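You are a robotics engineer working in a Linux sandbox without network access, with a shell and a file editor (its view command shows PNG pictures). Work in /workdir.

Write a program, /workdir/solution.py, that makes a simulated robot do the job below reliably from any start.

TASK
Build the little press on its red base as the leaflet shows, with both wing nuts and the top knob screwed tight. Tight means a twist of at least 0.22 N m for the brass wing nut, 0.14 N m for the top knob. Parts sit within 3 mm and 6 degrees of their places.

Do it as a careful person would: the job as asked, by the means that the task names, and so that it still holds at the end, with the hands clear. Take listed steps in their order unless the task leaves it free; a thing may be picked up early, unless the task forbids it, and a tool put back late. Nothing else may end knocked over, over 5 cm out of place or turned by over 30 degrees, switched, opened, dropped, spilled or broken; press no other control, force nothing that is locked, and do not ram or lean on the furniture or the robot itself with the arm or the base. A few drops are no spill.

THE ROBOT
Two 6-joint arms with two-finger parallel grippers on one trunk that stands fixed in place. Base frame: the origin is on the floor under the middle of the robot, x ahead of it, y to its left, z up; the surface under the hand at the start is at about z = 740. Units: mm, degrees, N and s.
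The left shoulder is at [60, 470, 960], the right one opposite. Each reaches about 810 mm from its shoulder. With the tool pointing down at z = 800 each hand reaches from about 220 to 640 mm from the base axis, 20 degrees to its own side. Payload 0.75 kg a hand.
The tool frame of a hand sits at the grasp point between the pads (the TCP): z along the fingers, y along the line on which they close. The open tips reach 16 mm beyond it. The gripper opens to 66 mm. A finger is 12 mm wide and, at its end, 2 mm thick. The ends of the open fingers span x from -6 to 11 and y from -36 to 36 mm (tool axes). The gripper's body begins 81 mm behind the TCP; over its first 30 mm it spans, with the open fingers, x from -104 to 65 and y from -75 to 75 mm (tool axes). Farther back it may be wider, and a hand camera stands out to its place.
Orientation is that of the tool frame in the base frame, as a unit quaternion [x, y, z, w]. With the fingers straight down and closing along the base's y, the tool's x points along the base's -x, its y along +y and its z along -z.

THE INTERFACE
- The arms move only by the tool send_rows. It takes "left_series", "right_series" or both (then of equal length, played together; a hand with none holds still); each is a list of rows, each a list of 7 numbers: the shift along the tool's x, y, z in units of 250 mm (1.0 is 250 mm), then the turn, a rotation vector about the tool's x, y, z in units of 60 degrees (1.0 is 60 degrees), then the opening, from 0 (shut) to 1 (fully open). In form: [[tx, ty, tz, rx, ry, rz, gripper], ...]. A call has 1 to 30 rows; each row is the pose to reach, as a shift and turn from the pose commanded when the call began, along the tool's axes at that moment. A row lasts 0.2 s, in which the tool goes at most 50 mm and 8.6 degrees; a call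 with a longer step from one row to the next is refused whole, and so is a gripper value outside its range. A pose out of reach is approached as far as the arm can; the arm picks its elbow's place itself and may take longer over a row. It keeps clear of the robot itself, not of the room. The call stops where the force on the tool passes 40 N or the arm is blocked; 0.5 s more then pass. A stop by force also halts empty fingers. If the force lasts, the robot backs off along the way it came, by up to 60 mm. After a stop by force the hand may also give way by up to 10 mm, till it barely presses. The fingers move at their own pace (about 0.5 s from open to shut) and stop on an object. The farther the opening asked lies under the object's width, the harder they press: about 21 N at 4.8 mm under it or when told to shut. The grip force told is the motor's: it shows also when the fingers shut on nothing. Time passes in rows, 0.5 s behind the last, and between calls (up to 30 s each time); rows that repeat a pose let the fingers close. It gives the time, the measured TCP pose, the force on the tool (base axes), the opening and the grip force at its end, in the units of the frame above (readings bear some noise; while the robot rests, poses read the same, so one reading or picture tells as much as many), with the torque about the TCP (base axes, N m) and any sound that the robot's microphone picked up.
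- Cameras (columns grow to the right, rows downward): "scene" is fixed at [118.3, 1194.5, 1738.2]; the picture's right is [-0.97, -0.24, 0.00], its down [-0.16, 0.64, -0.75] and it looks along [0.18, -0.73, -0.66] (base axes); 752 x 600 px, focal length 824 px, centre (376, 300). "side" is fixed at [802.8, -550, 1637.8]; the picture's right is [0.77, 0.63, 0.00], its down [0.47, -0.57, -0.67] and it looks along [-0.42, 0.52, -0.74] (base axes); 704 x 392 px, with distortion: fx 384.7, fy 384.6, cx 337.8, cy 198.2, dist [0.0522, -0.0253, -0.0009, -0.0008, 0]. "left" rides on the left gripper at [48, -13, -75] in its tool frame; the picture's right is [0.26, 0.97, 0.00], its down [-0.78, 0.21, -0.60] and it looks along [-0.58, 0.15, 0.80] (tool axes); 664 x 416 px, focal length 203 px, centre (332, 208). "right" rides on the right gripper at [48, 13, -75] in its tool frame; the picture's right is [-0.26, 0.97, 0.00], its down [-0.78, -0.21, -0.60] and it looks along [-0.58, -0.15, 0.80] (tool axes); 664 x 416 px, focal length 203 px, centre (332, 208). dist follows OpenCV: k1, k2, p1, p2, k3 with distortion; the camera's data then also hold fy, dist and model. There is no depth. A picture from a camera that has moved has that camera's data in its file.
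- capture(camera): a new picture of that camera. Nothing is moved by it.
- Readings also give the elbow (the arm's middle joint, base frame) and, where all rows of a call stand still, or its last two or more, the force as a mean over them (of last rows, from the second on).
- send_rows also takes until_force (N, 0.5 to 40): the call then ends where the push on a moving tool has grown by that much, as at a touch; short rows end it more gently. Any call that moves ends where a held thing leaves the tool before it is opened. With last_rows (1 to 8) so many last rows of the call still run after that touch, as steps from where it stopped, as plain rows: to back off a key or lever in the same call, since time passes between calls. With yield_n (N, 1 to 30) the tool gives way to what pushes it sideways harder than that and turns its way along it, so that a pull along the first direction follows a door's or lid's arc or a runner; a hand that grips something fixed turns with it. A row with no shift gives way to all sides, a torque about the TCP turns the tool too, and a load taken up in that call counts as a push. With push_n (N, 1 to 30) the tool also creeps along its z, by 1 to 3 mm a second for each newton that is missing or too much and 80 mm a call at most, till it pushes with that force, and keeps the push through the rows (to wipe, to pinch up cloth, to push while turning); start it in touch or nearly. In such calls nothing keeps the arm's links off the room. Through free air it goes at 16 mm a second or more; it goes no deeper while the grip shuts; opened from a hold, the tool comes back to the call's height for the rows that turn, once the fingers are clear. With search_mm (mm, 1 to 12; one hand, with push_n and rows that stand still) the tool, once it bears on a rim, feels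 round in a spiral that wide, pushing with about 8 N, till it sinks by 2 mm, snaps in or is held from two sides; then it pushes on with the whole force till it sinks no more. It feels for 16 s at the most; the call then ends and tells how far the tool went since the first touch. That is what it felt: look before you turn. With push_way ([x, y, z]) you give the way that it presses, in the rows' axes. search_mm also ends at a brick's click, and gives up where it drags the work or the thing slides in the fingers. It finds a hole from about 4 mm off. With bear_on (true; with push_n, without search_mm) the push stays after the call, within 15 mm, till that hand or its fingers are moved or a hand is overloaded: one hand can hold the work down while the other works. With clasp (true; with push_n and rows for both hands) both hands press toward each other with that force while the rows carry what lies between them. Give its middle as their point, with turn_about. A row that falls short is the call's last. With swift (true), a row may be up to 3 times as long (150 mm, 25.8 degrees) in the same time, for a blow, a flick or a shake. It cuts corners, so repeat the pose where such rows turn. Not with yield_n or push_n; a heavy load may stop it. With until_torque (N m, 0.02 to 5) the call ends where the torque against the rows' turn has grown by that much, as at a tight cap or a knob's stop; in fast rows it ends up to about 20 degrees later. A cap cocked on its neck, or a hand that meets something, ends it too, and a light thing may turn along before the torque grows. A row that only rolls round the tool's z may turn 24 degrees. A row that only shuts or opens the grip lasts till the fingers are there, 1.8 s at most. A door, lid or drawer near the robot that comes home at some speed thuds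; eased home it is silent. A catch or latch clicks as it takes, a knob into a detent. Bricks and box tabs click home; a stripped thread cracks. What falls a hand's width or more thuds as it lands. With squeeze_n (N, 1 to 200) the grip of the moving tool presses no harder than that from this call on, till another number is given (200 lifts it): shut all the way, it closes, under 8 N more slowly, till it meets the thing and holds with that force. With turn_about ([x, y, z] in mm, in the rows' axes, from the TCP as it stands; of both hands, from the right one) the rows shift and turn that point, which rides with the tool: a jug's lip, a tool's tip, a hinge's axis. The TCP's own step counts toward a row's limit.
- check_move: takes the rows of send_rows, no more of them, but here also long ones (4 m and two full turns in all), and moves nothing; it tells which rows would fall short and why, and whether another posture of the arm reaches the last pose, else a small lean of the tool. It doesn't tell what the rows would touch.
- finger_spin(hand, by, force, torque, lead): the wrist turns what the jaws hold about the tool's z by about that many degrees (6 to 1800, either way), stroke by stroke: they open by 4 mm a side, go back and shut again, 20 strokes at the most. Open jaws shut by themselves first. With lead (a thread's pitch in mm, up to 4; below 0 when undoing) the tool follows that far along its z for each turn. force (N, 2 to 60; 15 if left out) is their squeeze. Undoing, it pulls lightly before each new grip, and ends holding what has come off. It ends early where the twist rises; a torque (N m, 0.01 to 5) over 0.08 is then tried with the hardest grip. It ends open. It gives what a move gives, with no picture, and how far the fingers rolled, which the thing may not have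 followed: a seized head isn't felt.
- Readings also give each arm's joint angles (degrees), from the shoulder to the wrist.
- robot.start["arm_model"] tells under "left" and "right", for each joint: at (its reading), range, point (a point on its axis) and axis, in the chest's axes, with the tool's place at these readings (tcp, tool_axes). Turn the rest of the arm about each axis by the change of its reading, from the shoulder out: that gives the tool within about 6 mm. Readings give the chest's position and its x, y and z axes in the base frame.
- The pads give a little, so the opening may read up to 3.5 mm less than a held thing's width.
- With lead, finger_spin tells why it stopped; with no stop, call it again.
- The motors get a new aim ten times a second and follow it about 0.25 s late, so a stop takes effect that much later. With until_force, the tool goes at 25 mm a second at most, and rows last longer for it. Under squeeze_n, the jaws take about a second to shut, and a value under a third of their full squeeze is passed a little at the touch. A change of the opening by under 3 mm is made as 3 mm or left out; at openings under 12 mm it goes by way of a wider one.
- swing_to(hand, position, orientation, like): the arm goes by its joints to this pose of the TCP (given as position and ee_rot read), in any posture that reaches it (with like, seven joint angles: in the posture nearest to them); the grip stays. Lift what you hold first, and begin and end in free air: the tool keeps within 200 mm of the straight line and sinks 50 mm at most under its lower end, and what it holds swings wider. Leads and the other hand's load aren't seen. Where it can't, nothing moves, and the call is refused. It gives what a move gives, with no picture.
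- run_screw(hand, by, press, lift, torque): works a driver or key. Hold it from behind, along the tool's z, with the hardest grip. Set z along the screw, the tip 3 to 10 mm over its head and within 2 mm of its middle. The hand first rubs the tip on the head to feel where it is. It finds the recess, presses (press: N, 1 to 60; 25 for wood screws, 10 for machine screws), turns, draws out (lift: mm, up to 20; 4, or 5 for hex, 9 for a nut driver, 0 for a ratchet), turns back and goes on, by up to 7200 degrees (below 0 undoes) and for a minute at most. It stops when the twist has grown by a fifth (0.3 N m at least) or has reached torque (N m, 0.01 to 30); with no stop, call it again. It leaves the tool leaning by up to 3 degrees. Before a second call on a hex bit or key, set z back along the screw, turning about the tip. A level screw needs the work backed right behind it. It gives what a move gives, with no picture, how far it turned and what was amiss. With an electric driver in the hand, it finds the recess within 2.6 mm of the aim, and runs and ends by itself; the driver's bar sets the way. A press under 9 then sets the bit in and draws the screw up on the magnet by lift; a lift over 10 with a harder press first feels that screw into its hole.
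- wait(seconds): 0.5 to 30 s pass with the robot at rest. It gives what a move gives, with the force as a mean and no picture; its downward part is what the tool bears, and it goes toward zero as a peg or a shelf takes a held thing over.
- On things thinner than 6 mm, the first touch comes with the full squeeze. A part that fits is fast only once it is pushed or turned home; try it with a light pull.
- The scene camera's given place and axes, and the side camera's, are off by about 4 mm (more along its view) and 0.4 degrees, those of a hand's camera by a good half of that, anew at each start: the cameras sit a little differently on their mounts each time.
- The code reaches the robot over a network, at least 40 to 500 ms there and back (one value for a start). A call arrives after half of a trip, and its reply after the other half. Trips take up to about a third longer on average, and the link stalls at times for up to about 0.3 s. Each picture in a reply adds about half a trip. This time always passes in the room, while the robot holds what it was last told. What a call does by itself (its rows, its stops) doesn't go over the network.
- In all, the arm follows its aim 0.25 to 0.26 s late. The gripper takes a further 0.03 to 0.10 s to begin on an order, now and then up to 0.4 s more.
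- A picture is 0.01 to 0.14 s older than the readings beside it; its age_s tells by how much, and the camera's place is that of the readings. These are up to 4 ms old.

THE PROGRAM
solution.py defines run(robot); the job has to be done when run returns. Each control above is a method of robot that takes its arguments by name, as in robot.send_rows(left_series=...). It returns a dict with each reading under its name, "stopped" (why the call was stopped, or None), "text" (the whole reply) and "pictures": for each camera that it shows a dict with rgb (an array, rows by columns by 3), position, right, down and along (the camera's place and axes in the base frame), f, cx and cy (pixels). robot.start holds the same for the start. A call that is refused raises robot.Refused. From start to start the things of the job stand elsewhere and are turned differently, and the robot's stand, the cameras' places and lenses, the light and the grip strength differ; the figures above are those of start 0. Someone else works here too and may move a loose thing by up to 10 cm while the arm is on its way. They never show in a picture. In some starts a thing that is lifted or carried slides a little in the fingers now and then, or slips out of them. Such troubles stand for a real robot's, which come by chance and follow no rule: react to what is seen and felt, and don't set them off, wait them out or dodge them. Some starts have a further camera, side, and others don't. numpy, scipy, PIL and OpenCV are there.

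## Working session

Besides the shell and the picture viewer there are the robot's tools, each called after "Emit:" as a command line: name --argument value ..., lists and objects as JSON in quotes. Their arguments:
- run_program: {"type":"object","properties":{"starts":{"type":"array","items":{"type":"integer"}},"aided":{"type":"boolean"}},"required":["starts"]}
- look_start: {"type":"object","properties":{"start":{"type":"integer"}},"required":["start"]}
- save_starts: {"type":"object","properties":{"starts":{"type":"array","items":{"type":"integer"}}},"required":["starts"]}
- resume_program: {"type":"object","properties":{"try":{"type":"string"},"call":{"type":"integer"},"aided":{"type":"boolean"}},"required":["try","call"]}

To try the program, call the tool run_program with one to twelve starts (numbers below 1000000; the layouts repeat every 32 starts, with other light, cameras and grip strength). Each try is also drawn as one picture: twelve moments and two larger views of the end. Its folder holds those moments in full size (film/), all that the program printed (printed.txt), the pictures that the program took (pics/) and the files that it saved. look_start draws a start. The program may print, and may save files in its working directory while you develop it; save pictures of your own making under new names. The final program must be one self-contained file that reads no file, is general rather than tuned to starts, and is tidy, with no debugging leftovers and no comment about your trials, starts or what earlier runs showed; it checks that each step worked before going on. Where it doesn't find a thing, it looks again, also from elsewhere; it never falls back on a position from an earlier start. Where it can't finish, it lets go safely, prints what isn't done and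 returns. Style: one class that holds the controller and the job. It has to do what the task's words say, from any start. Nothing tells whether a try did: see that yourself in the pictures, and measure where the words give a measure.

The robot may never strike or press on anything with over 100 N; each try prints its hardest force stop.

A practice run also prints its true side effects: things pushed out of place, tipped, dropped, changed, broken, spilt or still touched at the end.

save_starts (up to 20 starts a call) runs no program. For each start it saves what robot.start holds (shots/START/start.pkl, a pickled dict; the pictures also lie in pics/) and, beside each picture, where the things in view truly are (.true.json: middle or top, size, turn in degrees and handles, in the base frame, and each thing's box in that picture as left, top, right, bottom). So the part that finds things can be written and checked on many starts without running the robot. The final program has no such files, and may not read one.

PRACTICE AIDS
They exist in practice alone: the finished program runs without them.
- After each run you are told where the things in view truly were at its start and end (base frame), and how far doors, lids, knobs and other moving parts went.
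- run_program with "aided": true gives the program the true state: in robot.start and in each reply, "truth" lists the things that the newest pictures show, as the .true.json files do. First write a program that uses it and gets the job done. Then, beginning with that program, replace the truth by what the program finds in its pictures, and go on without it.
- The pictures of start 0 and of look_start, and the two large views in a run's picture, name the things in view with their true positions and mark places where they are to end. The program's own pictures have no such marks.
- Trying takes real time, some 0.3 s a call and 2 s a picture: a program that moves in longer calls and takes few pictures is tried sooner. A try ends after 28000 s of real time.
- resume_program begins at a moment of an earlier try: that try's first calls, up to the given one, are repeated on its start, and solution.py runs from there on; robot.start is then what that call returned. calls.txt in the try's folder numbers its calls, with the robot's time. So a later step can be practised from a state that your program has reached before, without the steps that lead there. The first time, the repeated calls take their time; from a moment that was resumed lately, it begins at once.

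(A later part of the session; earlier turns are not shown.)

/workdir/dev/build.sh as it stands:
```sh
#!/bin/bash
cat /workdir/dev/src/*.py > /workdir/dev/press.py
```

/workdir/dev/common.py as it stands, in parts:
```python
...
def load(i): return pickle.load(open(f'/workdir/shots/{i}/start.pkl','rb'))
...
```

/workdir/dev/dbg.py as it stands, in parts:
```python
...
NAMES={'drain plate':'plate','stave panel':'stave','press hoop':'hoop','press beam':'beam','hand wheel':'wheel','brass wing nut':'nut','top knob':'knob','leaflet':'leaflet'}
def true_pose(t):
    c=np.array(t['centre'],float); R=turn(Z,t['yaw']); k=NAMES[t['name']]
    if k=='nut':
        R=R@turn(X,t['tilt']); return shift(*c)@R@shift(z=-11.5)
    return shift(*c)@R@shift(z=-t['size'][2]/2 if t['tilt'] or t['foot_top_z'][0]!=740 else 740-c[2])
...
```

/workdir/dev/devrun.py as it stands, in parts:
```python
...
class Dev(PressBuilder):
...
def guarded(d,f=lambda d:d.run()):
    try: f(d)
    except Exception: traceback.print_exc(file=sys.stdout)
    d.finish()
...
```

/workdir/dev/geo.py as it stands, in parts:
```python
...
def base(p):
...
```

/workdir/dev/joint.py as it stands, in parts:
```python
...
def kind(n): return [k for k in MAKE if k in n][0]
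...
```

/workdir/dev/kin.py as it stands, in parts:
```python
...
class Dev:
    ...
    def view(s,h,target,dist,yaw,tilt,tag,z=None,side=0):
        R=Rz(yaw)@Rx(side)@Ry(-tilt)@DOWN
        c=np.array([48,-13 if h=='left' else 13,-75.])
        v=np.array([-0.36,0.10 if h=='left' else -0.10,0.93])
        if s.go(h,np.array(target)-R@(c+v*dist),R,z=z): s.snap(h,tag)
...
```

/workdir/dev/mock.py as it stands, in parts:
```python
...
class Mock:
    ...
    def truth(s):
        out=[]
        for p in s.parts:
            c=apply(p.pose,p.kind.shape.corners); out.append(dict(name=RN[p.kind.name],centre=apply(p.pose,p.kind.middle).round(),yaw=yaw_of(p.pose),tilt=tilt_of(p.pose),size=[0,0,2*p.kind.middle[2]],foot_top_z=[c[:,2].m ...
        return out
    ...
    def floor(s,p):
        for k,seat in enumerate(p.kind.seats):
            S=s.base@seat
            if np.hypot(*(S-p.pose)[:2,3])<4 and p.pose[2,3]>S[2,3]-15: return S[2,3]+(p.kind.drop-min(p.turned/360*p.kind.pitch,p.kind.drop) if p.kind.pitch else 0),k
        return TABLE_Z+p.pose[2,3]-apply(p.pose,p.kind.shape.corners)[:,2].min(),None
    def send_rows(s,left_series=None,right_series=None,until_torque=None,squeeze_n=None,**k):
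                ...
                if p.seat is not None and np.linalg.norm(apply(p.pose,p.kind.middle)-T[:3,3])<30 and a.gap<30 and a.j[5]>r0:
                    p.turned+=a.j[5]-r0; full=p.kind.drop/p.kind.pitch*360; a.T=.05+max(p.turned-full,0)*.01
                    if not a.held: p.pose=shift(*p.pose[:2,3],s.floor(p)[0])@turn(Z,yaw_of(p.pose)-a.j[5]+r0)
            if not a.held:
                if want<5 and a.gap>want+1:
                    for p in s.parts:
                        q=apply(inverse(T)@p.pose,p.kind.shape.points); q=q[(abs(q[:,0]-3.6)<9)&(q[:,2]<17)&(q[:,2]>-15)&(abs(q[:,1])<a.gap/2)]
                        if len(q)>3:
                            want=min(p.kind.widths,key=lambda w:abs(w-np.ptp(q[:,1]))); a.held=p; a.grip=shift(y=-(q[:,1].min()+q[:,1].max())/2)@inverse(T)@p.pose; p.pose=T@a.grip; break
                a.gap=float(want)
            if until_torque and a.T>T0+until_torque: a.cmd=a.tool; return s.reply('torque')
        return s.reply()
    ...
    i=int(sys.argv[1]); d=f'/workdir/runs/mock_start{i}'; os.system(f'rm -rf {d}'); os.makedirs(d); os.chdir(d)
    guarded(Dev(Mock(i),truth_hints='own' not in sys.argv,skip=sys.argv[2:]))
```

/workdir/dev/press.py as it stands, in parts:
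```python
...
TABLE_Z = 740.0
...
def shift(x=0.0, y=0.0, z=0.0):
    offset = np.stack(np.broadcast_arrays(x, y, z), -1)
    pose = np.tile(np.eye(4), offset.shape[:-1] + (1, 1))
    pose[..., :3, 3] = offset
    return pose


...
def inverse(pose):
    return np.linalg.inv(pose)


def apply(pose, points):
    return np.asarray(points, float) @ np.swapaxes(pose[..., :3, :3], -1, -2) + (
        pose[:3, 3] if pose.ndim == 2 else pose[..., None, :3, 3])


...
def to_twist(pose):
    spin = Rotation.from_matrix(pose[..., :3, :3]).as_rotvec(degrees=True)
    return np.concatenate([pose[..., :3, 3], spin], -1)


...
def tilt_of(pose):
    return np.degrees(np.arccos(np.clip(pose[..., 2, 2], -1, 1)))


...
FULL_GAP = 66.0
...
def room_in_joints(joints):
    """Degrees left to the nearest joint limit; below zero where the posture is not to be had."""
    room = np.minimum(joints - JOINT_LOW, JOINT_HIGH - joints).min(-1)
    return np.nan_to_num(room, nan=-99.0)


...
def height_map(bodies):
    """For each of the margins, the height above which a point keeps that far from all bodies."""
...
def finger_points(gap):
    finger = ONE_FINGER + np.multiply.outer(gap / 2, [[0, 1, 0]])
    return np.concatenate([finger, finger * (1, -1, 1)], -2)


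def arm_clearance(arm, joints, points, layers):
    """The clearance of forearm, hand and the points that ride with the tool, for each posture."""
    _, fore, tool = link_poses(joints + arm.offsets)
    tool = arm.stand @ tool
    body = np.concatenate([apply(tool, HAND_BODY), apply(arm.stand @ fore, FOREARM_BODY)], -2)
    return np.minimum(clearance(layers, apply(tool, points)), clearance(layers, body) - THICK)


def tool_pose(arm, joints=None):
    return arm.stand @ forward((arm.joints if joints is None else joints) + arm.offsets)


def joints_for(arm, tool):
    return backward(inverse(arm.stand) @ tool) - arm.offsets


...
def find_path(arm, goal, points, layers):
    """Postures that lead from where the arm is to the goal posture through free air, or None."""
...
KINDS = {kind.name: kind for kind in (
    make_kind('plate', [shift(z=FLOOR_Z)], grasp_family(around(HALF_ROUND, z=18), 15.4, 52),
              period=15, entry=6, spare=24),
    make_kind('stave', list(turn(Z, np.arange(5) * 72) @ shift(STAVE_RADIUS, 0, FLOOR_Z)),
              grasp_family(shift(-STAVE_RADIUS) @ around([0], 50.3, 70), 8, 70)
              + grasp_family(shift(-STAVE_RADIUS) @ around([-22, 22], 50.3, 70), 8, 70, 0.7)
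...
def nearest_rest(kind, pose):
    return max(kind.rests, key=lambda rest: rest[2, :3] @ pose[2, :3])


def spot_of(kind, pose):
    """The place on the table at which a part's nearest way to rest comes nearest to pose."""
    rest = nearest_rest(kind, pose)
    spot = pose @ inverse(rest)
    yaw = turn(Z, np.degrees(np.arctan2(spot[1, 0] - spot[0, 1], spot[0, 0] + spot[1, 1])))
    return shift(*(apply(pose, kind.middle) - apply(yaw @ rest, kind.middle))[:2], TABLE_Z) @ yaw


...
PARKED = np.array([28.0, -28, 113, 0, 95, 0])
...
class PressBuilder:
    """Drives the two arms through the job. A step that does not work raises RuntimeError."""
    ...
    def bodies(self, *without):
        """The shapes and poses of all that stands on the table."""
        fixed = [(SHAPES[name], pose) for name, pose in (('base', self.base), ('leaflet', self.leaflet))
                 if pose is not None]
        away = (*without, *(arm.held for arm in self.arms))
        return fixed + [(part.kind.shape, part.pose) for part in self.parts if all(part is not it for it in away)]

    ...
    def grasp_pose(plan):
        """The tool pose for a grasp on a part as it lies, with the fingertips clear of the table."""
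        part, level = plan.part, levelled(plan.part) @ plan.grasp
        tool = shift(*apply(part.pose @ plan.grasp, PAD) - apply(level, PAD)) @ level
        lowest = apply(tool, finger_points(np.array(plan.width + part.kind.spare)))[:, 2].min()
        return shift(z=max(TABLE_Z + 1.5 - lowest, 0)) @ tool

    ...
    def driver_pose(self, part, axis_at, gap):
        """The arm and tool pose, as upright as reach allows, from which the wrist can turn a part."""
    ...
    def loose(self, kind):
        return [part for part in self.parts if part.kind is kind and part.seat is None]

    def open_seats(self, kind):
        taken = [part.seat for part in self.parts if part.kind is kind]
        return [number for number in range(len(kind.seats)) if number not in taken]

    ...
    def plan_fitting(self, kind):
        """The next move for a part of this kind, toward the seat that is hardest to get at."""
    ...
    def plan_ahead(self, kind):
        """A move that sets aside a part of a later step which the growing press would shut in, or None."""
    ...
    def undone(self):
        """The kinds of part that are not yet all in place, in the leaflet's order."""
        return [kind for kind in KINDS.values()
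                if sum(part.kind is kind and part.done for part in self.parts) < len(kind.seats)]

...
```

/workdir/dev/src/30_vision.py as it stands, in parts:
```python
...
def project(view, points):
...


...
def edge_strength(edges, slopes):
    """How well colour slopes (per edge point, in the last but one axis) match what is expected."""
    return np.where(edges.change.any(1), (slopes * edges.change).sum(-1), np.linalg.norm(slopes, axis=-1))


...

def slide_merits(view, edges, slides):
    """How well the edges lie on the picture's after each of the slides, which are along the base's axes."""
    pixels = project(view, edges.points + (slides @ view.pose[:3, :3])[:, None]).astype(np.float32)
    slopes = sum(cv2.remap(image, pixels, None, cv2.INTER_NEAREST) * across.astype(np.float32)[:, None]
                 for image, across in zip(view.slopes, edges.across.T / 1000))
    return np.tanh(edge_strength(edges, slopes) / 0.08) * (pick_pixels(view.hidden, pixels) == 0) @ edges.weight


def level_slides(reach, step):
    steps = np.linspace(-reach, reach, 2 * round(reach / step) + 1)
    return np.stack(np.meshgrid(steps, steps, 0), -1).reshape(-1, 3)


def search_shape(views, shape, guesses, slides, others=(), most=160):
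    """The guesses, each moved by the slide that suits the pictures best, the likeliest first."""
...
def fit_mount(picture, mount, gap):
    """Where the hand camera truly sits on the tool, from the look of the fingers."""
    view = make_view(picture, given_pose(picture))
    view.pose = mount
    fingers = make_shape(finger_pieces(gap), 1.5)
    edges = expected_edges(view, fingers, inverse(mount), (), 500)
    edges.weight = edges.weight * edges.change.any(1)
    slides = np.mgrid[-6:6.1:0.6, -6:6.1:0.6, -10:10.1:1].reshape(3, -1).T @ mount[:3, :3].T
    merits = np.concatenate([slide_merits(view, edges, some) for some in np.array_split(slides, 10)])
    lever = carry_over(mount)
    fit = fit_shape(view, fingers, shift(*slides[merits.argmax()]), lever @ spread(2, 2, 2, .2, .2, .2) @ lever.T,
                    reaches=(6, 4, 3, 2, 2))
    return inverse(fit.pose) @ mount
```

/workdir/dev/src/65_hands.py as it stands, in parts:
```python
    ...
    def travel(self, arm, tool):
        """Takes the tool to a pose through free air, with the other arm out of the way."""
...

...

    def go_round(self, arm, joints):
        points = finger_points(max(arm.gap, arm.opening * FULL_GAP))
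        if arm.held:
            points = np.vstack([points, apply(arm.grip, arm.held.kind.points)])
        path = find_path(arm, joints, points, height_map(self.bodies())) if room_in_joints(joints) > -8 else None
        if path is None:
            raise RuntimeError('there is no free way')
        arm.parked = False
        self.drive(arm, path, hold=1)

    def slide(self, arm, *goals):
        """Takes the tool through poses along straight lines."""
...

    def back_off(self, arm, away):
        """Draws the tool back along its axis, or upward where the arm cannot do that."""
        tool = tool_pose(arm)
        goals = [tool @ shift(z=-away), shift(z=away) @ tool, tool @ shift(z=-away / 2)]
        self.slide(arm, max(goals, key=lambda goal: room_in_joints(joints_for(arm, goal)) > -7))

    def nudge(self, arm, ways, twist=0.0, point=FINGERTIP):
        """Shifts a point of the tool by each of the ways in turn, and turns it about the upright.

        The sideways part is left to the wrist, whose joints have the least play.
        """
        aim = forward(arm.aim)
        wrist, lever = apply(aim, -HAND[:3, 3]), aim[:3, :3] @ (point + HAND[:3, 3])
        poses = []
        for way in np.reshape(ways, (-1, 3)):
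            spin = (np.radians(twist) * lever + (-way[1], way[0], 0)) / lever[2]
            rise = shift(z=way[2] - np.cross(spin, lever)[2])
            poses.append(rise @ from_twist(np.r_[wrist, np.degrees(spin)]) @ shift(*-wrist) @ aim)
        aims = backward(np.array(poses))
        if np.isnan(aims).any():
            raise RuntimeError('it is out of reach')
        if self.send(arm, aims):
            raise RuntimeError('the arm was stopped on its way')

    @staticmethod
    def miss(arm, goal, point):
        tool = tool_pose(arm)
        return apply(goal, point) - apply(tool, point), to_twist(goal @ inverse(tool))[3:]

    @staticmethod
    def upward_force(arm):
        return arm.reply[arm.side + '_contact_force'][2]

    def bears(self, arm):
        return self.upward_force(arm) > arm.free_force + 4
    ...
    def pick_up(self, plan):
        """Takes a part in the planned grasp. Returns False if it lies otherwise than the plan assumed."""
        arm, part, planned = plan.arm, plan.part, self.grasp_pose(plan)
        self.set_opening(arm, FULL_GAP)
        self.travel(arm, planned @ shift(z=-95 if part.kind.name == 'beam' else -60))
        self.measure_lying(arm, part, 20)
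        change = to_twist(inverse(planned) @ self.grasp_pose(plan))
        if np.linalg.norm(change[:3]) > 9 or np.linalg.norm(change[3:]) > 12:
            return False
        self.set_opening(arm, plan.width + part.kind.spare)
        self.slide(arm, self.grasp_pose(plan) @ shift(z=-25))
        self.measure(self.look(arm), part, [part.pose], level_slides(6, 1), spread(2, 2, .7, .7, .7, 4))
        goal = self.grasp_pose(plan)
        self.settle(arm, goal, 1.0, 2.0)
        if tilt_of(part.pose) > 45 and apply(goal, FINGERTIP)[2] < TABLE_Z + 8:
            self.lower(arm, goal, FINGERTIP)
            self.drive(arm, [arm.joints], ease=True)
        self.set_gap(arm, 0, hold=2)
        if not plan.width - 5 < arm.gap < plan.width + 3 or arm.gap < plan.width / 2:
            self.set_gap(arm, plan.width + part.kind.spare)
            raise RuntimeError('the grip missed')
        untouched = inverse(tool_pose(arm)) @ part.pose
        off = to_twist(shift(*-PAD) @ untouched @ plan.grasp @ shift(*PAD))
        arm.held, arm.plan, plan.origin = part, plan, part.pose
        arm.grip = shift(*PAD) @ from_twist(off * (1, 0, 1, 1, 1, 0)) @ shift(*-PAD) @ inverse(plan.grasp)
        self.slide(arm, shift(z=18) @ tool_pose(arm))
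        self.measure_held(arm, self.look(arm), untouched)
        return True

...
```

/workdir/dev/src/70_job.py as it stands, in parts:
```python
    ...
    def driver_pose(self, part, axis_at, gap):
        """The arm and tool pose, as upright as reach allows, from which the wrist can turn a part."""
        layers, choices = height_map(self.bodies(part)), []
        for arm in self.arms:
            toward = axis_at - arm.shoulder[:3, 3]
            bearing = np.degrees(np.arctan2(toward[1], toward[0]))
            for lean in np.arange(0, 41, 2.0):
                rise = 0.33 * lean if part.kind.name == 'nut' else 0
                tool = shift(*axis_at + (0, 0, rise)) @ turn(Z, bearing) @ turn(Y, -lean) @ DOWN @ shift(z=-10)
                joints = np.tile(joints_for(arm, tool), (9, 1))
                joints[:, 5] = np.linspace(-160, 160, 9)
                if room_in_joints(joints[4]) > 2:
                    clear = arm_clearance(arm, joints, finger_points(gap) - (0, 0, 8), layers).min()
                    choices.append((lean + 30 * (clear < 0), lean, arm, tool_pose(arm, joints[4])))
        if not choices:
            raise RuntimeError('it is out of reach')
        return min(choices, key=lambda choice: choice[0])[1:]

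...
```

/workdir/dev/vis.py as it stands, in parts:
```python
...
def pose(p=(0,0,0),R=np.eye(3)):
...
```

```bash
cd /workdir/dev; grep -E "ADVANCE|> pick|!!|^[a-z]+:|seat off|< " a.txt | cut -c1-200 | tail -60; grep -n -B45 Traceback a.txt | cut -c1-200; grep -A30 Traceback a.txt | grep File
```

```text
108 163s  < pick_up True
125 178s   seat off [ 0.2 -0.1 -0.1]
125 178s  ADVANCE stave
125 178s  > pick_up stave left cost 0.3 seat 0 lean 0 0 w8 [257.9 379.1 740.1 y150 t0] -> [452.9 59.1 754.0 y0 t0] cpu 8
135 188s  < pick_up True
153 208s   seat off [-0.  -0.1 -0.1]
153 208s  ADVANCE stave
153 208s  > pick_up stave left cost 0.2 seat 2 lean 0 0 w8 [285.0 104.8 740.0 y-111 t0] -> [362.5 88.5 754.0 y144 t0] cpu 5
163 216s  < pick_up True
180 233s   seat off [-0.2  0.2  0.1]
180 233s  ADVANCE stave
180 233s  > pick_up stave left cost 0.4 seat 1 lean 10 10 w8 [296.0 545.0 739.9 y10 t0] -> [418.4 106.7 754.0 y72 t0] cpu 8
190 243s  < pick_up True
207 261s   seat off [0. 0. 0.]
207 261s  ADVANCE stave
207 261s  > pick_up stave left cost 0.1 seat 3 lean 0 0 w8 [517.0 142.0 740.1 y-66 t0] -> [362.5 29.7 754.0 y-144 t0] cpu 5
217 269s  < pick_up True
234 287s   seat off [-0.2 -0.1  0. ]
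234 287s  ADVANCE hoop
234 287s  > pick_up hoop right cost 12.1 seat 0 lean 0 0 w3 [360.6 -325.8 739.8 y-2 t0] -> [402.9 59.1 831.0 y-20 t0] cpu 6
245 300s  < pick_up True
262 318s   seat off [-0.   0.  -0.1]
262 318s  ADVANCE beam
262 318s  > pick_up beam right cost 1.5 seat 0 lean 20 21 w32 [601.5 -274.1 739.8 y-86 t0] -> [402.9 59.1 814.0 y-90 t0] cpu 5
272 329s  < pick_up True
299 355s   seat off [-0.  0.  0.]
299 355s  ADVANCE nut
299 355s  > pick_up nut left cost 1.5 seat 0 lean 21 21 w42 [309.8 272.9 740.1 y180 t0] -> [402.9 -28.9 893.0 y-120 t0] cpu 2
310 371s  < pick_up True
326 389s   < catch_thread True
330 392s   seat off [-0.1 -0.  -0.1]
330 392s  ADVANCE nut
333 404s   seat off [ 0.  -0.  -0.1]
377 482s   < tighten 0.42
380 484s   seat off [-0.   0.  -0.3]
380 484s  ADVANCE nut
380 484s  > pick_up nut right cost 12.8 seat None lean 14 14 w42 [368.4 -141.2 748.3 y135 t90] -> [310.0 -151.2 748.5 y180 t90] cpu 5
394 496s  < pick_up True
405 507s  ADVANCE nut
405 507s  > pick_up nut left cost 7.1 seat None lean 37 17 w42 [309.9 -151.3 748.3 y-180 t90] -> [313.5 260.0 744.9 y-90 t35] cpu 5
406 511s   !! pick_up there is no free way
nut: there is no free way
426 544s  ADVANCE nut
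426 544s  > pick_up nut right cost 8.3 seat None lean 16 38 w42 [309.9 -151.3 748.3 y-180 t90] -> [306.5 -50.0 744.9 y90 t35] cpu 4
440 559s  < pick_up True
451 572s  ADVANCE nut
451 572s  > pick_up nut left cost 1.7 seat 1 lean 0 0 w42 [312.7 -50.2 740.0 y90 t0] -> [402.9 147.1 893.0 y-105 t0] cpu 1
463 591s  < pick_up True
480 612s   < catch_thread True
484 616s   !! fit_in it is not in its place
nut: it is not in its place
506 655s  ADVANCE nut
506 655s  > pick_up nut left cost 20.3 seat 1 lean 52 52 w42 [401.0 148.2 740.0 y15 t0] -> [402.9 147.1 893.0 y135 t0] cpu 1
516 668s  < pick_up True
516 668s   !! fit_in there is no free way
nut: there is no free way
540 714s  ADVANCE nut
540 714s  > pick_up nut left cost 0.2 seat 1 lean 0 0 w42 [257.7 556.7 740.0 y-66 t0] -> [402.9 147.1 893.0 y-105 t0] cpu 1
550 723s  < pick_up True
    s.checkpoint(); s.t0=time.process_time(); s.say('ADVANCE',kind.name); super().advance(kind)
377-484 616s   base error [ 0.  -0.  -0.1  0.  -0.  -0. ]
378-484 616s   fit nut q0.00 w0 [402.9 147.1 892.9 y-165 t0] moved [ 0. -0.  0.  0.  0. -0.] true [401 148 751] y-165 t0 z[740 762]
379-484 616s   !! fit_in it is not in its place
380-nut: it is not in its place
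381-484 616s  > withdraw 
382-486 622s  > take_stock 
383-506 655s   SURVEY 0 [488, 490, 492, 494, 497, 499, 501, 503, 505, 506]
384-506 655s  stock cpu 13 12 parts; leaflet [667.0 101.8 742.1 y-6 t0]
385-506 655s     new nut [401.0 148.2 740.0 y15 t0] true [401 148 751] y-165 t0 z[740 762]
386-506 655s  ADVANCE nut
387-506 655s  > pick_up nut left cost 20.3 seat 1 lean 52 52 w42 [401.0 148.2 740.0 y15 t0] -> [402.9 147.1 893.0 y135 t0] cpu 1
388-508 662s   fit nut q0.85 w99 [400.9 148.3 740.0 y15 t0] moved [0.  0.1 0.  0.1 0.  0.1] true [401 148 751] y-165 t0 z[740 762]
389-508 662s   lies [400.9 148.3 740.0 y15 t0]
390-510 663s   fit nut q0.86 w88 [400.9 148.3 740.0 y16 t0] moved [-0.  -0.  -0.   0.1  0.   0.3] true [401 148 751] y-165 t0 z[740 762]
391-513 666s   settle S(0.1 -0.1 7.1) (0.1 0.7 2.1|3) (0.4 0.9 0.1|3) [-0.3 -0.1 -0.2] elbow 121
392-514 667s   gap 0 -> 41.5 force 0
393-516 668s   fit nut q0.86 w54 [400.8 150.5 740.3 y15 t8] moved [ 0.   2.   0.2  7.4 -0.1 -0.1] true [402 148 751] y-165 t0 z[740 762]
394-516 668s   in hand [-0.4 -0.   0.5  0.2  7.2  0.2]
395-516 668s  < pick_up True
396-516 668s  > fit_in 
397-516 668s   !! fit_in there is no free way
398-nut: there is no free way
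399-516 668s  > withdraw 
400-520 678s  > take_stock 
401-540 714s   SURVEY 0 [522, 524, 526, 528, 531, 533, 535, 537, 539, 540]
402-540 714s  stock cpu 17 12 parts; leaflet [667.0 101.8 742.1 y-6 t0]
403-540 714s     new nut [257.7 556.7 740.0 y-66 t0] true [258 557 751] y-65 t0 z[740 762]
404-540 714s  ADVANCE nut
405-540 714s  > pick_up nut left cost 0.2 seat 1 lean 0 0 w42 [257.7 556.7 740.0 y-66 t0] -> [402.9 147.1 893.0 y-105 t0] cpu 1
406-542 717s   fit nut q0.94 w138 [257.9 556.7 739.9 y-66 t0] moved [ 0.   0.1 -0.1  0.  -0.   0.3] true [258 557 751] y-65 t0 z[740 762]
407-542 717s   lies [257.9 556.7 739.9 y-66 t0]
408-544 718s   fit nut q0.95 w142 [257.8 556.7 739.9 y-66 t0] moved [-0.  -0.  -0.  -0.1  0.   0. ] true [258 557 751] y-65 t0 z[740 762]
409-547 721s   settle S(-0.9 0.5 11.6) (0.3 0.8 4.8|3) (0.3 0.3 2.0|3) [ 0.   0.4 -0. ] elbow 149
410-548 722s   gap 0 -> 41.5 force 0
411-550 723s   fit nut q0.96 w119 [256.2 556.0 740.1 y-66 t0] moved [-0.  -0.   0.2  0.  -0.  -0. ] true [256 556 751] y-65 t0 z[740 762]
412-550 723s   in hand [ 0.4  0.   1.8 -0.1  0.3  0. ]
413-550 723s  < pick_up True
414-550 723s  > fit_in 
415-552 730s   fit nut q0.91 w119 [400.8 147.4 893.0 y-105 t2] moved [ 0. -0.  0.  0. -0. -0.] true [401 147 904] y-105 t1 z[892 915]
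416-552 730s   in hand [ 0.4  0.   1.8 -0.1  0.2  0. ]
417-552 730s   base error [ 0. -0.  0.  0.  0. -0.]
418-554 731s   fit nut q0.87 w57 [398.6 149.5 740.3 y-105 t1] moved [ 0.  -0.1  0.1 -0.2 -0.  -0. ] true [399 149 751] y-105 t1 z[740 762]
419-554 731s   in hand [ 0.5  0.   1.7 -0.1  0.4  0.1]
420-554 731s   base error [-0.   0.1  0.   0.   0.   0. ]
421-556 737s   settle S(-6.0 5.6 -160.9) S(-8.0 8.5 -160.9) [-0.4 -0.1 -0. ] elbow 91
422:Traceback (most recent call last):
  File "/workdir/dev/devrun.py", line 140, in guarded
  File "/workdir/dev/devrun.py", line 139, in <lambda>
  File "/workdir/dev/press.py", line 1651, in run
  File "/workdir/dev/press.py", line 1642, in build
  File "/workdir/dev/devrun.py", line 134, in advance
  File "/workdir/dev/press.py", line 1613, in advance
  File "/workdir/dev/devrun.py", line 25, in method
  File "/workdir/dev/press.py", line 1392, in fit_in
  File "/workdir/dev/press.py", line 1363, in bring_in
  File "/workdir/dev/devrun.py", line 106, in settle
```

```bash
cd /workdir/dev; python3 - <<'E'
p='/workdir/dev/mock.py'; s=open(p).read()
s=s.replace("if np.hypot(*(S-p.pose)[:2,3])<4 and p.pose[2,3]>S[2,3]-15:","if (np.hypot(*(S-p.pose)[:2,3])<(4 if p.pose[2,3]>S[2,3]+p.kind.drop+p.kind.entry-3 else 12) and p.pose[2,3]>S[2,3]-15) or p.seat==k:")
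open(p,'w').write(s)
p='/workdir/dev/src/30_vision.py'; s=open(p).read()
old=s[s.index('def slide_merits'):s.index('def level_slides')]
new='''def slide_merits(view, edges, slides):
    """How well the edges lie on the picture's after each of the slides, which are along the base's axes."""
    merits, slides = [], (slides @ view.pose[:3, :3]).astype(np.float32)
    points, across = edges.points.astype(np.float32), edges.across.astype(np.float32) / 1000
    for start in range(0, len(slides), 500):
        pixels = project(view, points + slides[start:start + 500, None]).astype(np.float32)
        slopes = sum(cv2.remap(image, pixels, None, cv2.INTER_NEAREST) * part[:, None]
                     for image, part in zip(view.slopes, across.T))
        shown = cv2.remap(view.hidden, pixels, None, cv2.INTER_NEAREST) == 0
        merits.append(np.tanh(edge_strength(edges, slopes) / 0.08) * shown @ edges.weight)
    return np.concatenate(merits)


'''
s=s.replace(old,new)
s=s.replace("""    merits = np.concatenate([slide_merits(view, edges, some) for some in np.array_split(slides, 10)])
""","""    merits = slide_merits(view, edges, slides)
""")
s=s.replace("    return np.where(edges.change.any(1), (slopes * edges.change).sum(-1), np.linalg.norm(slopes, axis=-1))",
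"""    expected = np.einsum('...ij,ij->...i', slopes, edges.change.astype(np.float32))
    return np.where(edges.change.any(1), expected, np.sqrt(np.einsum('...j,...j', slopes, slopes)))""")
open(p,'w').write(s)
E
./build.sh; cat > t34.py <<'E'
from mock import *
os.chdir('/workdir/runs/mock_start0'); print(sorted(int(f[:-4]) for f in os.listdir('ck')))
d=Dev(Mock(0),'mock_start0/ck/405')
plan=d.plan_fitting(KINDS['nut']); arm=plan.arm; T=d.grasp_pose(plan)
for z in (0,25,60): j=joints_for(arm,T@shift(z=-z)); print(j,room_in_joints(j),arm_clearance(arm,j[None],finger_points(66.),height_map(d.bodies())))
E
python3 t34.py
```

```text
[48, 72, 98, 125, 153, 180, 207, 234, 262, 299, 330, 380, 405, 426, 451, 506]
[-62.6   57.22  63.63 -34.67  29.37  53.31] 8.784323402078563 [8]
[-61.85  52.24  69.6  -36.25  28.93  55.57] 13.760128431623627 [-2]
[-60.72  45.73  76.65 -37.61  29.07  57.82] 15.069985840370045 [-4]
```

```bash
cd /workdir/dev; python3 - <<'E'
p='/workdir/dev/src/65_hands.py'; s=open(p).read()
old=s[s.index('    def back_off(self'):s.index('    def nudge(self')]
new='''    def stand_off(self, arm, tool, away):
        """A tool pose drawn back along its axis, or upward where there is more room that way."""
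        ways = [away * np.array(way) for way in (-tool[:3, Z], (0, 0, 1), -tool[:3, Z] / 2)]
        tools = np.array([shift(*way) @ tool for way in ways])
        joints = joints_for(arm, tools)
        clear = arm_clearance(arm, np.nan_to_num(joints), self.outline(arm), height_map(self.bodies()))
        return tools[(np.minimum(clear, 6) + np.minimum(room_in_joints(joints) + 5, 0) * 5 - (0, 0.5, 3)).argmax()]

    def back_off(self, arm, away):
        self.slide(arm, self.stand_off(arm, tool_pose(arm), away))

'''
s=s.replace(old,new)
s=s.replace('''    def go_round(self, arm, joints):
        points = finger_points(max(arm.gap, arm.opening * FULL_GAP))
        if arm.held:
            points = np.vstack([points, apply(arm.grip, arm.held.kind.points)])
        path = find_path(arm, joints, points, height_map(self.bodies())) if room_in_joints(joints) > -8 else None
        if path is None:
''','''    @staticmethod
    def outline(arm):
        """Points on the fingers and on what they hold."""
        points = finger_points(max(arm.gap, arm.opening * FULL_GAP))
        return np.vstack([points, apply(arm.grip, arm.held.kind.points)]) if arm.held else points

    def go_round(self, arm, joints):
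        path = room_in_joints(joints) > -8 and find_path(arm, joints, self.outline(arm), height_map(self.bodies()))
        if not path:
''')
s=s.replace("self.travel(arm, planned @ shift(z=-95 if part.kind.name == 'beam' else -60))","self.travel(arm, self.stand_off(arm, planned, 95 if part.kind.name == 'beam' else 60))")
s=s.replace("self.slide(arm, self.grasp_pose(plan) @ shift(z=-25))","self.slide(arm, self.stand_off(arm, self.grasp_pose(plan), 25))")
open(p,'w').write(s)
E
./build.sh; (timeout 570 python3 mock.py 14 > a.txt 2>&1 &  timeout 570 python3 mock.py 3 > b.txt 2>&1; wait); for f in a b; do grep -E "> pick|!!|^[A-Za-z]+[: ]|< tight|cpu|driver|Error" $f.txt | cut -c1-200 ; grep -A30 Traceback $f.txt | grep File; done
```

```text
46 101s  stock cpu 22 12 parts; leaflet [773.9 2.3 740.5 y-0 t0]
46 101s  > pick_up plate left cost 3.6 seat 0 lean 30 31 w15 [688.4 269.8 739.6 y-2 t0] -> [514.0 2.0 754.0 y-15 t0] cpu 12
72 130s  > pick_up stave left cost 9.5 seat 0 lean 42 41 w57 [424.9 474.7 740.1 y-160 t0] -> [564.0 2.0 754.0 y0 t0] cpu 18
105 169s  > pick_up stave left cost 3.2 seat 1 lean 30 29 w8 [473.0 269.8 740.0 y-78 t0] -> [529.4 49.5 754.0 y72 t0] cpu 11
140 210s  > pick_up stave left cost 7.2 seat 4 lean 40 39 w8 [370.0 359.0 740.0 y-11 t0] -> [529.4 -45.6 754.0 y-72 t0] cpu 14
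167 238s  > pick_up stave left cost 2.3 seat 2 lean 10 10 w8 [468.0 202.9 740.1 y-75 t0] -> [473.5 31.3 754.0 y144 t0] cpu 9
195 269s  > pick_up stave left cost 12.3 seat None lean 20 21 w57 [635.9 128.7 740.1 y-29 t0] -> [309.0 -51.8 740.0 y-120 t0] cpu 9
218 295s  > pick_up stave left cost 1.0 seat 3 lean 19 19 w8 [308.9 -51.7 740.1 y-120 t0] -> [473.5 -27.4 754.0 y-144 t0] cpu 7
246 321s  > pick_up hoop right cost 13.0 seat 0 lean 10 10 w3 [389.9 -281.1 740.0 y1 t0] -> [514.0 2.0 831.0 y140 t0] cpu 7
274 355s  > pick_up beam right cost 16.9 seat None lean 31 31 w13 [628.1 -56.9 740.0 y22 t0] -> [340.0 -230.0 740.0 y72 t0] cpu 9
285 368s   !! pick_up the grip missed
beam: the grip missed
307 407s  stock cpu 6 12 parts; leaflet [773.9 2.4 740.0 y-0 t0]
307 407s  > pick_up beam right cost 19.2 seat None lean 31 31 w13 [628.0 -57.1 740.1 y22 t0] -> [340.0 -230.0 740.0 y72 t0] cpu 7
318 420s   !! pick_up the grip missed
beam: the grip missed
340 459s  stock cpu 8 12 parts; leaflet [773.9 2.4 740.0 y-0 t0]
340 459s  > pick_up beam right cost 21.0 seat None lean 52 52 w13 [628.3 -57.3 740.1 y22 t0] -> [340.0 -410.0 740.0 y0 t0] cpu 7
350 471s   !! pick_up the grip missed
beam: the grip missed
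372 509s  stock cpu 6 12 parts; leaflet [773.9 2.4 740.0 y-0 t0]
372 509s  > pick_up beam right cost 21.9 seat None lean 31 31 w13 [628.5 -57.6 740.2 y22 t0] -> [340.0 -230.0 740.0 y72 t0] cpu 8
383 522s   !! pick_up the grip missed
beam: the grip missed
405 562s  stock cpu 6 12 parts; leaflet [773.9 2.4 740.0 y-0 t0]
405 562s  > pick_up beam right cost 23.5 seat None lean 52 52 w13 [628.3 -57.5 740.1 y22 t0] -> [340.0 -410.0 740.0 y0 t0] cpu 7
415 573s   !! pick_up the grip missed
beam: the grip missed
437 612s  stock cpu 6 12 parts; leaflet [773.9 2.4 739.9 y-0 t0]
437 612s  > pick_up beam right cost 24.0 seat None lean 31 31 w13 [628.5 -57.7 740.2 y22 t0] -> [430.0 -230.0 740.0 y0 t0] cpu 6
446 623s   !! pick_up the grip missed
beam: the grip missed
468 663s  stock cpu 6 12 parts; leaflet [773.9 2.4 740.0 y-0 t0]
468 663s  > pick_up beam right cost 24.1 seat None lean 62 63 w13 [628.3 -57.6 740.1 y22 t0] -> [430.0 -420.0 740.0 y-144 t0] cpu 7
477 674s   !! pick_up the grip missed
beam: the grip missed
499 714s  stock cpu 8 12 parts; leaflet [773.9 2.4 740.0 y-0 t0]
499 714s  > pick_up beam right cost 24.8 seat None lean 31 31 w13 [628.3 -57.7 740.1 y22 t0] -> [340.0 -230.0 740.0 y72 t0] cpu 10
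510 726s   !! pick_up the grip missed
beam: the grip missed
532 766s  stock cpu 9 12 parts; leaflet [773.9 2.4 740.0 y-0 t0]
532 766s  > pick_up beam right cost 25.9 seat None lean 52 52 w13 [628.3 -57.7 740.1 y22 t0] -> [340.0 -410.0 740.0 y0 t0] cpu 10
542 777s   !! pick_up the grip missed
beam: the grip missed
564 816s  stock cpu 9 12 parts; leaflet [773.9 2.4 740.0 y-0 t0]
564 816s  > pick_up beam right cost 26.7 seat None lean 62 63 w13 [628.5 -58.0 740.2 y22 t0] -> [430.0 -420.0 740.0 y-144 t0] cpu 11
573 827s   !! pick_up the grip missed
beam: the grip missed
595 867s  stock cpu 9 12 parts; leaflet [773.9 2.4 740.0 y-0 t0]
595 867s  > pick_up beam right cost 26.9 seat None lean 31 31 w13 [628.3 -57.9 740.1 y22 t0] -> [430.0 -230.0 740.0 y0 t0] cpu 10
604 878s   !! pick_up the grip missed
beam: the grip missed
626 918s  stock cpu 9 12 parts; leaflet [773.9 2.4 740.0 y-0 t0]
626 918s  > pick_up beam right cost 27.8 seat None lean 31 31 w13 [628.3 -57.9 740.1 y22 t0] -> [340.0 -230.0 740.0 y72 t0] cpu 10
637 930s   !! pick_up the grip missed
beam: the grip missed
659 970s  stock cpu 9 12 parts; leaflet [773.9 2.4 739.9 y-0 t0]
659 970s  > pick_up beam right cost 28.4 seat None lean 52 52 w13 [628.3 -58.0 740.1 y22 t0] -> [340.0 -410.0 740.0 y0 t0] cpu 10
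669 981s   !! pick_up the grip missed
beam: the grip missed
691 1020s  stock cpu 9 12 parts; leaflet [773.9 2.4 740.0 y-0 t0]
691 1020s  > pick_up beam right cost 29.3 seat None lean 62 63 w13 [628.5 -58.2 740.1 y22 t0] -> [430.0 -420.0 740.0 y-144 t0] cpu 10
700 1031s   !! pick_up the grip missed
beam: the grip missed
722 1071s  stock cpu 9 12 parts; leaflet [773.9 2.4 740.0 y-0 t0]
722 1071s  > pick_up beam right cost 29.8 seat None lean 31 31 w13 [628.2 -58.1 740.1 y22 t0] -> [430.0 -230.0 740.0 y0 t0] cpu 10
731 1082s   !! pick_up the grip missed
beam: the grip missed
753 1122s  stock cpu 8 12 parts; leaflet [773.9 2.4 740.0 y-0 t0]
753 1122s  > pick_up beam right cost 29.4 seat None lean 52 52 w13 [628.2 -58.1 740.1 y22 t0] -> [430.0 -230.0 740.0 y-144 t0] cpu 11
762 1133s   !! pick_up the grip missed
beam: the grip missed
784 1172s  stock cpu 9 12 parts; leaflet [773.9 2.4 740.0 y-0 t0]
784 1172s  > pick_up beam right cost 30.9 seat None lean 52 52 w13 [628.2 -58.2 740.1 y22 t0] -> [340.0 -410.0 740.0 y0 t0] cpu 9
794 1183s   !! pick_up the grip missed
beam: the grip missed
816 1222s  stock cpu 7 12 parts; leaflet [773.9 2.4 739.9 y-0 t0]
816 1222s  > pick_up beam right cost 30.5 seat None lean 31 31 w13 [627.3 -58.1 740.2 y22 t0] -> [340.0 -230.0 740.0 y72 t0] cpu 8
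827 1235s   !! pick_up the grip missed
beam: the grip missed
849 1274s  stock cpu 8 12 parts; leaflet [773.9 2.4 739.9 y-0 t0]
849 1274s  > pick_up beam right cost 31.7 seat None lean 52 52 w13 [627.0 -58.0 740.1 y22 t0] -> [430.0 -230.0 740.0 y-144 t0] cpu 10
858 1285s   !! pick_up the grip missed
beam: the grip missed
48 106s  stock cpu 24 12 parts; leaflet [724.7 -155.3 741.0 y8 t1]
48 106s  > pick_up plate left cost 4.3 seat 0 lean 31 31 w15 [685.6 212.1 739.6 y-1 t0] -> [454.0 -52.0 754.0 y15 t0] cpu 11
75 140s  > pick_up stave left cost 2.9 seat 1 lean 29 30 w8 [549.8 170.2 740.0 y46 t0] -> [469.4 -4.4 754.0 y72 t0] cpu 6
102 169s  > pick_up stave left cost 6.0 seat None lean 0 0 w8 [430.4 310.2 740.1 y-67 t0] -> [308.2 19.0 740.0 y-150 t0] cpu 8
123 191s  > pick_up stave right cost 1.0 seat 0 lean 9 10 w8 [307.9 19.1 740.0 y-150 t0] -> [504.0 -52.0 754.0 y0 t0] cpu 6
152 229s  > pick_up stave left cost 1.5 seat 3 lean 19 19 w8 [313.1 291.9 740.0 y167 t0] -> [413.5 -81.4 754.0 y-144 t0] cpu 6
180 262s  > pick_up stave left cost 11.4 seat None lean 30 30 w8 [530.7 69.2 739.8 y-46 t0] -> [310.0 22.0 740.0 y90 t0] cpu 7
202 287s  > pick_up stave right cost 0.1 seat 2 lean 0 0 w8 [310.0 22.1 740.0 y90 t0] -> [413.5 -22.6 754.0 y144 t0] cpu 6
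230 319s  > pick_up stave left cost 16.6 seat None lean 49 50 w8 [606.2 -12.7 740.1 y-174 t0] -> [308.2 21.0 740.0 y150 t0] cpu 7
251 348s  > pick_up stave right cost 1.1 seat 4 lean 9 10 w8 [308.7 33.3 740.0 y144 t0] -> [469.4 -99.5 754.0 y-72 t0] cpu 6
280 384s  > pick_up hoop right cost 12.0 seat 0 lean 0 0 w3 [351.9 -294.0 740.0 y0 t0] -> [454.0 -52.0 831.0 y0 t0] cpu 6
307 414s  > pick_up beam right cost 0.6 seat 0 lean 10 10 w32 [619.1 -275.8 739.9 y-92 t0] -> [454.0 -52.0 814.0 y-90 t0] cpu 4
347 452s  > pick_up nut right cost 8.0 seat None lean 16 38 w42 [328.2 -113.9 748.4 y-47 t90] -> [310.0 96.5 744.9 y180 t35] cpu 4
372 478s  > pick_up nut left cost 0.4 seat 1 lean 10 10 w42 [310.0 102.7 740.0 y-180 t0] -> [454.0 36.0 893.0 y-105 t0] cpu 1
401 513s   driver left lean 2.0
401 513s   !! screw_down there is no free way
nut: there is no free way
423 552s  stock cpu 7 12 parts; leaflet [724.6 -154.8 741.2 y8 t1]
423 552s   driver left lean 2.0
423 552s   !! screw_down there is no free way
nut: there is no free way
443 585s  stock cpu 6 12 parts; leaflet [724.6 -154.8 741.2 y8 t1]
443 585s   driver left lean 2.0
443 585s   !! screw_down there is no free way
nut: there is no free way
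463 619s  stock cpu 6 12 parts; leaflet [724.6 -154.8 741.2 y8 t1]
463 619s   driver left lean 2.0
463 619s   !! screw_down there is no free way
nut: there is no free way
483 652s  stock cpu 6 12 parts; leaflet [724.6 -154.8 741.2 y8 t1]
483 652s   driver left lean 2.0
483 652s   !! screw_down there is no free way
nut: there is no free way
503 686s  stock cpu 7 12 parts; leaflet [724.6 -154.8 741.2 y8 t1]
503 686s   driver left lean 2.0
503 686s   !! screw_down there is no free way
nut: there is no free way
523 719s  stock cpu 7 12 parts; leaflet [724.6 -154.8 741.2 y8 t1]
523 719s   driver left lean 2.0
523 719s   !! screw_down there is no free way
nut: there is no free way
543 752s  stock cpu 6 12 parts; leaflet [724.6 -154.8 741.2 y8 t1]
543 752s   driver left lean 2.0
543 752s   !! screw_down there is no free way
nut: there is no free way
563 786s  stock cpu 6 12 parts; leaflet [724.6 -154.8 741.2 y8 t1]
563 786s   driver left lean 2.0
563 786s   !! screw_down there is no free way
nut: there is no free way
583 819s  stock cpu 5 12 parts; leaflet [724.6 -154.8 741.2 y8 t1]
583 819s   driver left lean 2.0
583 819s   !! screw_down there is no free way
nut: there is no free way
603 853s  stock cpu 5 12 parts; leaflet [724.6 -154.8 741.2 y8 t1]
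603 853s   driver left lean 2.0
603 853s   !! screw_down there is no free way
nut: there is no free way
623 886s  stock cpu 6 12 parts; leaflet [724.6 -154.8 741.2 y8 t1]
623 886s   driver left lean 2.0
623 886s   !! screw_down there is no free way
nut: there is no free way
643 919s  stock cpu 7 12 parts; leaflet [724.6 -154.8 741.2 y8 t1]
643 919s   driver left lean 2.0
643 919s   !! screw_down there is no free way
nut: there is no free way
663 953s  stock cpu 8 12 parts; leaflet [724.6 -154.8 741.2 y8 t1]
663 953s   driver left lean 2.0
663 953s   !! screw_down there is no free way
nut: there is no free way
683 986s  stock cpu 8 12 parts; leaflet [724.6 -154.8 741.2 y8 t1]
683 986s   driver left lean 2.0
683 986s   !! screw_down there is no free way
nut: there is no free way
703 1020s  stock cpu 8 12 parts; leaflet [724.6 -154.8 741.2 y8 t1]
703 1020s   driver left lean 2.0
703 1020s   !! screw_down there is no free way
nut: there is no free way
723 1053s  stock cpu 8 12 parts; leaflet [724.6 -154.8 741.2 y8 t1]
723 1053s   driver left lean 2.0
723 1053s   !! screw_down there is no free way
nut: there is no free way
743 1086s  stock cpu 8 12 parts; leaflet [724.6 -154.8 741.2 y8 t1]
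743 1086s   driver left lean 2.0
743 1086s   !! screw_down there is no free way
nut: there is no free way
763 1120s  stock cpu 8 12 parts; leaflet [724.6 -154.8 741.2 y8 t1]
763 1120s   driver left lean 2.0
763 1120s   !! screw_down there is no free way
nut: there is no free way
783 1153s  stock cpu 9 12 parts; leaflet [724.6 -154.8 741.2 y8 t1]
783 1153s   driver left lean 2.0
783 1153s   !! screw_down there is no free way
nut: there is no free way
803 1187s  stock cpu 8 12 parts; leaflet [724.6 -154.8 741.2 y8 t1]
803 1187s   driver left lean 2.0
803 1187s   !! screw_down there is no free way
nut: there is no free way
823 1220s  stock cpu 8 12 parts; leaflet [724.6 -154.8 741.2 y8 t1]
823 1220s   driver left lean 2.0
823 1220s   !! screw_down there is no free way
nut: there is no free way
843 1253s  stock cpu 9 12 parts; leaflet [724.6 -154.8 741.2 y8 t1]
843 1253s   driver left lean 2.0
843 1253s   !! screw_down there is no free way
nut: there is no free way
863 1287s  stock cpu 8 12 parts; leaflet [724.6 -154.8 741.2 y8 t1]
863 1287s   driver left lean 2.0
863 1287s   !! screw_down there is no free way
nut: there is no free way
883 1320s  stock cpu 8 12 parts; leaflet [724.6 -154.8 741.2 y8 t1]
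883 1320s   driver left lean 2.0
883 1320s   !! screw_down there is no free way
nut: there is no free way
903 1354s  stock cpu 9 12 parts; leaflet [724.6 -154.8 741.2 y8 t1]
Not done: nut, wheel, knob
903 1354s  cpu 376 s, 313 MB
```

```bash
cd /workdir/dev; python3 - <<'E'
p='/workdir/dev/mock.py'; s=open(p).read()
s=s.replace("want=min(p.kind.widths,key=lambda w:abs(w-np.ptp(q[:,1]))); a.held=p; a.grip=shift(y=-(q[:,1].min()+q[:,1].max())/2)@inverse(T)@p.pose; p.pose=T@a.grip; break",
"G=to_twist(inverse(T)@p.pose@p.kind.grasps); want=p.kind.widths[np.abs(G[:,:3]).sum(1).argmin()] if p.kind.name!='nut' else min(p.kind.widths,key=lambda w:abs(w-np.ptp(q[:,1]))); a.held=p; a.grip=inverse(T)@p.pose; break")
s=s.replace("    guarded(Dev(","    press.MOST_SETBACKS=2\n    guarded(Dev(")
open(p,'w').write(s)
p='/workdir/dev/src/70_job.py'; s=open(p).read()
s=s.replace("                if room_in_joints(joints[4]) > 2:","                if min(room_in_joints(joints[4]), room_in_joints(joints_for(arm, tool @ shift(z=-32))) + 7) > 2:")
open(p,'w').write(s)
E
./build.sh; (timeout 400 python3 mock.py 14 plate stave hoop > a.txt 2>&1 &  timeout 400 python3 mock.py 3 plate stave hoop > b.txt 2>&1; wait); for f in a b; do grep -E "> pick|!!|^[A-Za-z]+[: ]|< tight|cpu|driver|Error" $f.txt | cut -c1-200 ; grep -A30 Traceback $f.txt | grep File; done
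```

```text
46 101s  stock cpu 25 12 parts; leaflet [773.9 2.3 740.5 y-0 t0]
beam: no grasp can be found for it
66 134s  stock cpu 11 12 parts; leaflet [773.9 2.3 740.4 y-0 t0]
beam: no grasp can be found for it
86 168s  stock cpu 11 12 parts; leaflet [773.9 2.3 740.4 y-0 t0]
beam: no grasp can be found for it
106 201s  stock cpu 11 12 parts; leaflet [773.9 2.3 740.4 y-0 t0]
Not done: beam, nut, wheel, knob
106 201s  cpu 104 s, 290 MB
48 106s  stock cpu 26 12 parts; leaflet [724.7 -155.3 741.0 y8 t1]
48 106s  > pick_up beam right cost 0.6 seat 0 lean 10 10 w32 [618.9 -276.0 740.0 y-92 t0] -> [454.0 -52.0 814.0 y-90 t0] cpu 6
88 145s  > pick_up nut right cost 7.8 seat None lean 16 38 w42 [328.2 -113.9 748.4 y-47 t90] -> [310.0 6.5 744.9 y180 t35] cpu 5
113 170s  > pick_up nut left cost 0.3 seat 1 lean 10 10 w42 [310.0 12.7 740.0 y-180 t0] -> [454.0 36.0 893.0 y-105 t0] cpu 1
142 205s   driver left lean 4.0
187 286s   < tighten 0.43
nut: no grasp can be found for it
212 327s  stock cpu 12 12 parts; leaflet [724.7 -154.7 741.2 y8 t1]
nut: no grasp can be found for it
232 361s  stock cpu 11 12 parts; leaflet [724.7 -154.7 741.2 y8 t1]
nut: no grasp can be found for it
252 394s  stock cpu 12 12 parts; leaflet [724.7 -154.7 741.2 y8 t1]
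Not done: nut, wheel, knob
252 394s  cpu 114 s, 306 MB
```

```bash
cd /workdir/dev; cat > t17.py <<'E'
import os
os.environ['OMP_NUM_THREADS']='1'; os.environ['OPENBLAS_NUM_THREADS']='1'
from dbg import *
import sys
cv2.setNumThreads(1)
B=pickle.load(open('/workdir/dev/bases.pkl','rb')); L=pickle.load(open('/workdir/dev/leaflets.pkl','rb'))
def world(i):
    d=PressBuilder.__new__(PressBuilder)
    def arm(side,s):
        sh=shift(60,470*s,960); m=np.array([s,1,1,s,1,s]); return SimpleNamespace(side=side,shoulder=sh,stand=sh,offsets=np.zeros(6),held=None,gap=66.,opening=1.,mirror=m,joints=PARKED*m)
    d.arms=[arm('left',1),arm('right',-1)]; d.base=shift(*B[i][:2,3],TABLE_Z); d.leaflet=L[i] if i!=14 else d.base@shift(260)
    d.parts=[SimpleNamespace(kind=KINDS[NAMES[t['name']]],pose=true_pose(t),seat=None,done=False) for t in truth(i) if NAMES.get(t['name']) in KINDS]
    for p in d.parts: p.pose=spot_of(p.kind,p.pose)@nearest_rest(p.kind,p.pose)
    d.shunned={name:np.zeros((2,len(k.grasps))) for name,k in KINDS.items()}; d.fine=[]
    return d
def play(d,stop=None):
    out=[]
    for _ in range(30):
        if not d.undone(): break
        kind=d.undone()[0]
        if kind.name==stop: break
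        if not d.loose(kind): out.append(kind.name+' unseen'); d.parts+=[SimpleNamespace(kind=kind,pose=d.base@kind.seats[k],seat=k,done=True) for k in d.open_seats(kind)]; continue
        try: p=d.plan_ahead(kind) or d.plan_fitting(kind)
        except RuntimeError as e: out.append('%s FAIL %s'%(kind.name,[q.pose[:2,3].round() for q in d.loose(kind)])); break
        lean=lambda T:round(180-tilt_of(T@p.grasp)); n=p.part.kind.name
        out.append('%s%s%s %s %.1f(%d,%d)'%(n,'' if p.seat is not None else '~','*' if p.width>50 or (n in('beam','nut') and p.width<14) else '',p.arm.side[0],p.cost,lean(p.part.pose),lean(p.target)))
        p.part.pose=p.rest
        if p.seat is not None:
            p.part.pose=shift(z=-kind.drop)@p.rest; p.part.seat=p.seat; p.part.done=True
            if kind.pitch:
                try: r=d.driver_pose(p.part,p.part.pose[:3,3]+(0,0,11 if n=='nut' else 20),56 if n=='nut' else 40); out[-1]+='D%s%d'%(r[1].side[0],r[0])
                except RuntimeError: out[-1]+='DFAIL'
    return out
if __name__=='__main__':
    for i in map(int,sys.argv[1:]):
        d=world(i); t0=time.time(); out=play(d); print(i,d.base[:2,3],'%.0fs'%(time.time()-t0),'; '.join(out),flush=True)
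E
python3 -m cProfile -s tottime t17.py 3 | head -32 | cut -c1-700
```

```text
3 [454. -52.] 146s plate l 4.7(31,31); stave l 2.9(30,30); stave~ l 6.0(0,0); stave r 1.0(10,10); stave~ l 6.3(0,0); stave r 1.1(10,10); stave~ l 11.4(30,30); stave r 0.4(0,0); stave r 11.6(50,50); hoop r 12.0(0,0); beam r 0.6(10,10); nut~ r 8.0(16,38); nut l 0.4(10,10)Dl4; nut FAIL [array([560., -22.])]
         21573240 function calls (21557022 primitive calls) in 147.157 seconds

   Ordered by: internal time

   ncalls  tottime  percall  cumtime  percall filename:lineno(function)
    47510   18.178    0.000   56.210    0.001 press.py:545(clearance)
   261505   16.754    0.000   16.754    0.000 {method 'reduce' of 'numpy.ufunc' objects}
     2600   11.145    0.004   11.145    0.004 {dilate}
   119324   10.975    0.000   11.539    0.000 press.py:46(apply)
    47510    9.705    0.000    9.705    0.000 {method 'take' of 'numpy.ndarray' objects}
    67308    8.339    0.000   24.186    0.000 press.py:116(backward)
   148566    6.365    0.000    7.064    0.000 _methods.py:98(_clip)
    33566    5.083    0.000  126.408    0.004 press.py:755(station_costs)
   106754    4.663    0.000    4.885    0.000 shape_base.py:380(stack)
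   283981    4.580    0.000   11.602    0.000 press.py:32(turn)
   276973    3.217    0.000    3.217    0.000 {method 'astype' of 'numpy.ndarray' objects}
    23755    3.187    0.000    3.640    0.000 press.py:572(finger_points)
   134808    3.012    0.000    5.644    0.000 _linalg.py:557(inv)
   323264    2.897    0.000    5.391    0.000 _shape_base_impl.py:1211(tile)
    47510    1.991    0.000    2.536    0.000 _index_tricks_impl.py:344(__getitem__)
    23755    1.879    0.000   76.017    0.003 press.py:577(arm_clearance)
    67216    1.489    0.000    3.618    0.000 _type_check_impl.py:373(nan_to_num)
   323222    1.466    0.000    1.958    0.000 _twodim_base_impl.py:176(eye)
    67308    1.328    0.000   29.808    0.000 press.py:589(joints_for)
    23786    1.290    0.000    6.864    0.000 press.py:104(link_poses)
    33581    1.274    0.000    1.623    0.000 _stride_tricks_impl.py:340(_broadcast_to)
   182450    1.201    0.000    1.705    0.000 numeric.py:1420(normalize_axis_tuple)
      343    1.198    0.003  127.650    0.372 press.py:774(grasp_costs)
      200    1.127    0.006   16.660    0.083 press.py:530(height_map)
    67216    1.118    0.000    5.982    0.000 press.py:133(room_in_joints)
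    91110    0.993    0.000    3.176    0.000 numeric.py:1482(moveaxis)
```

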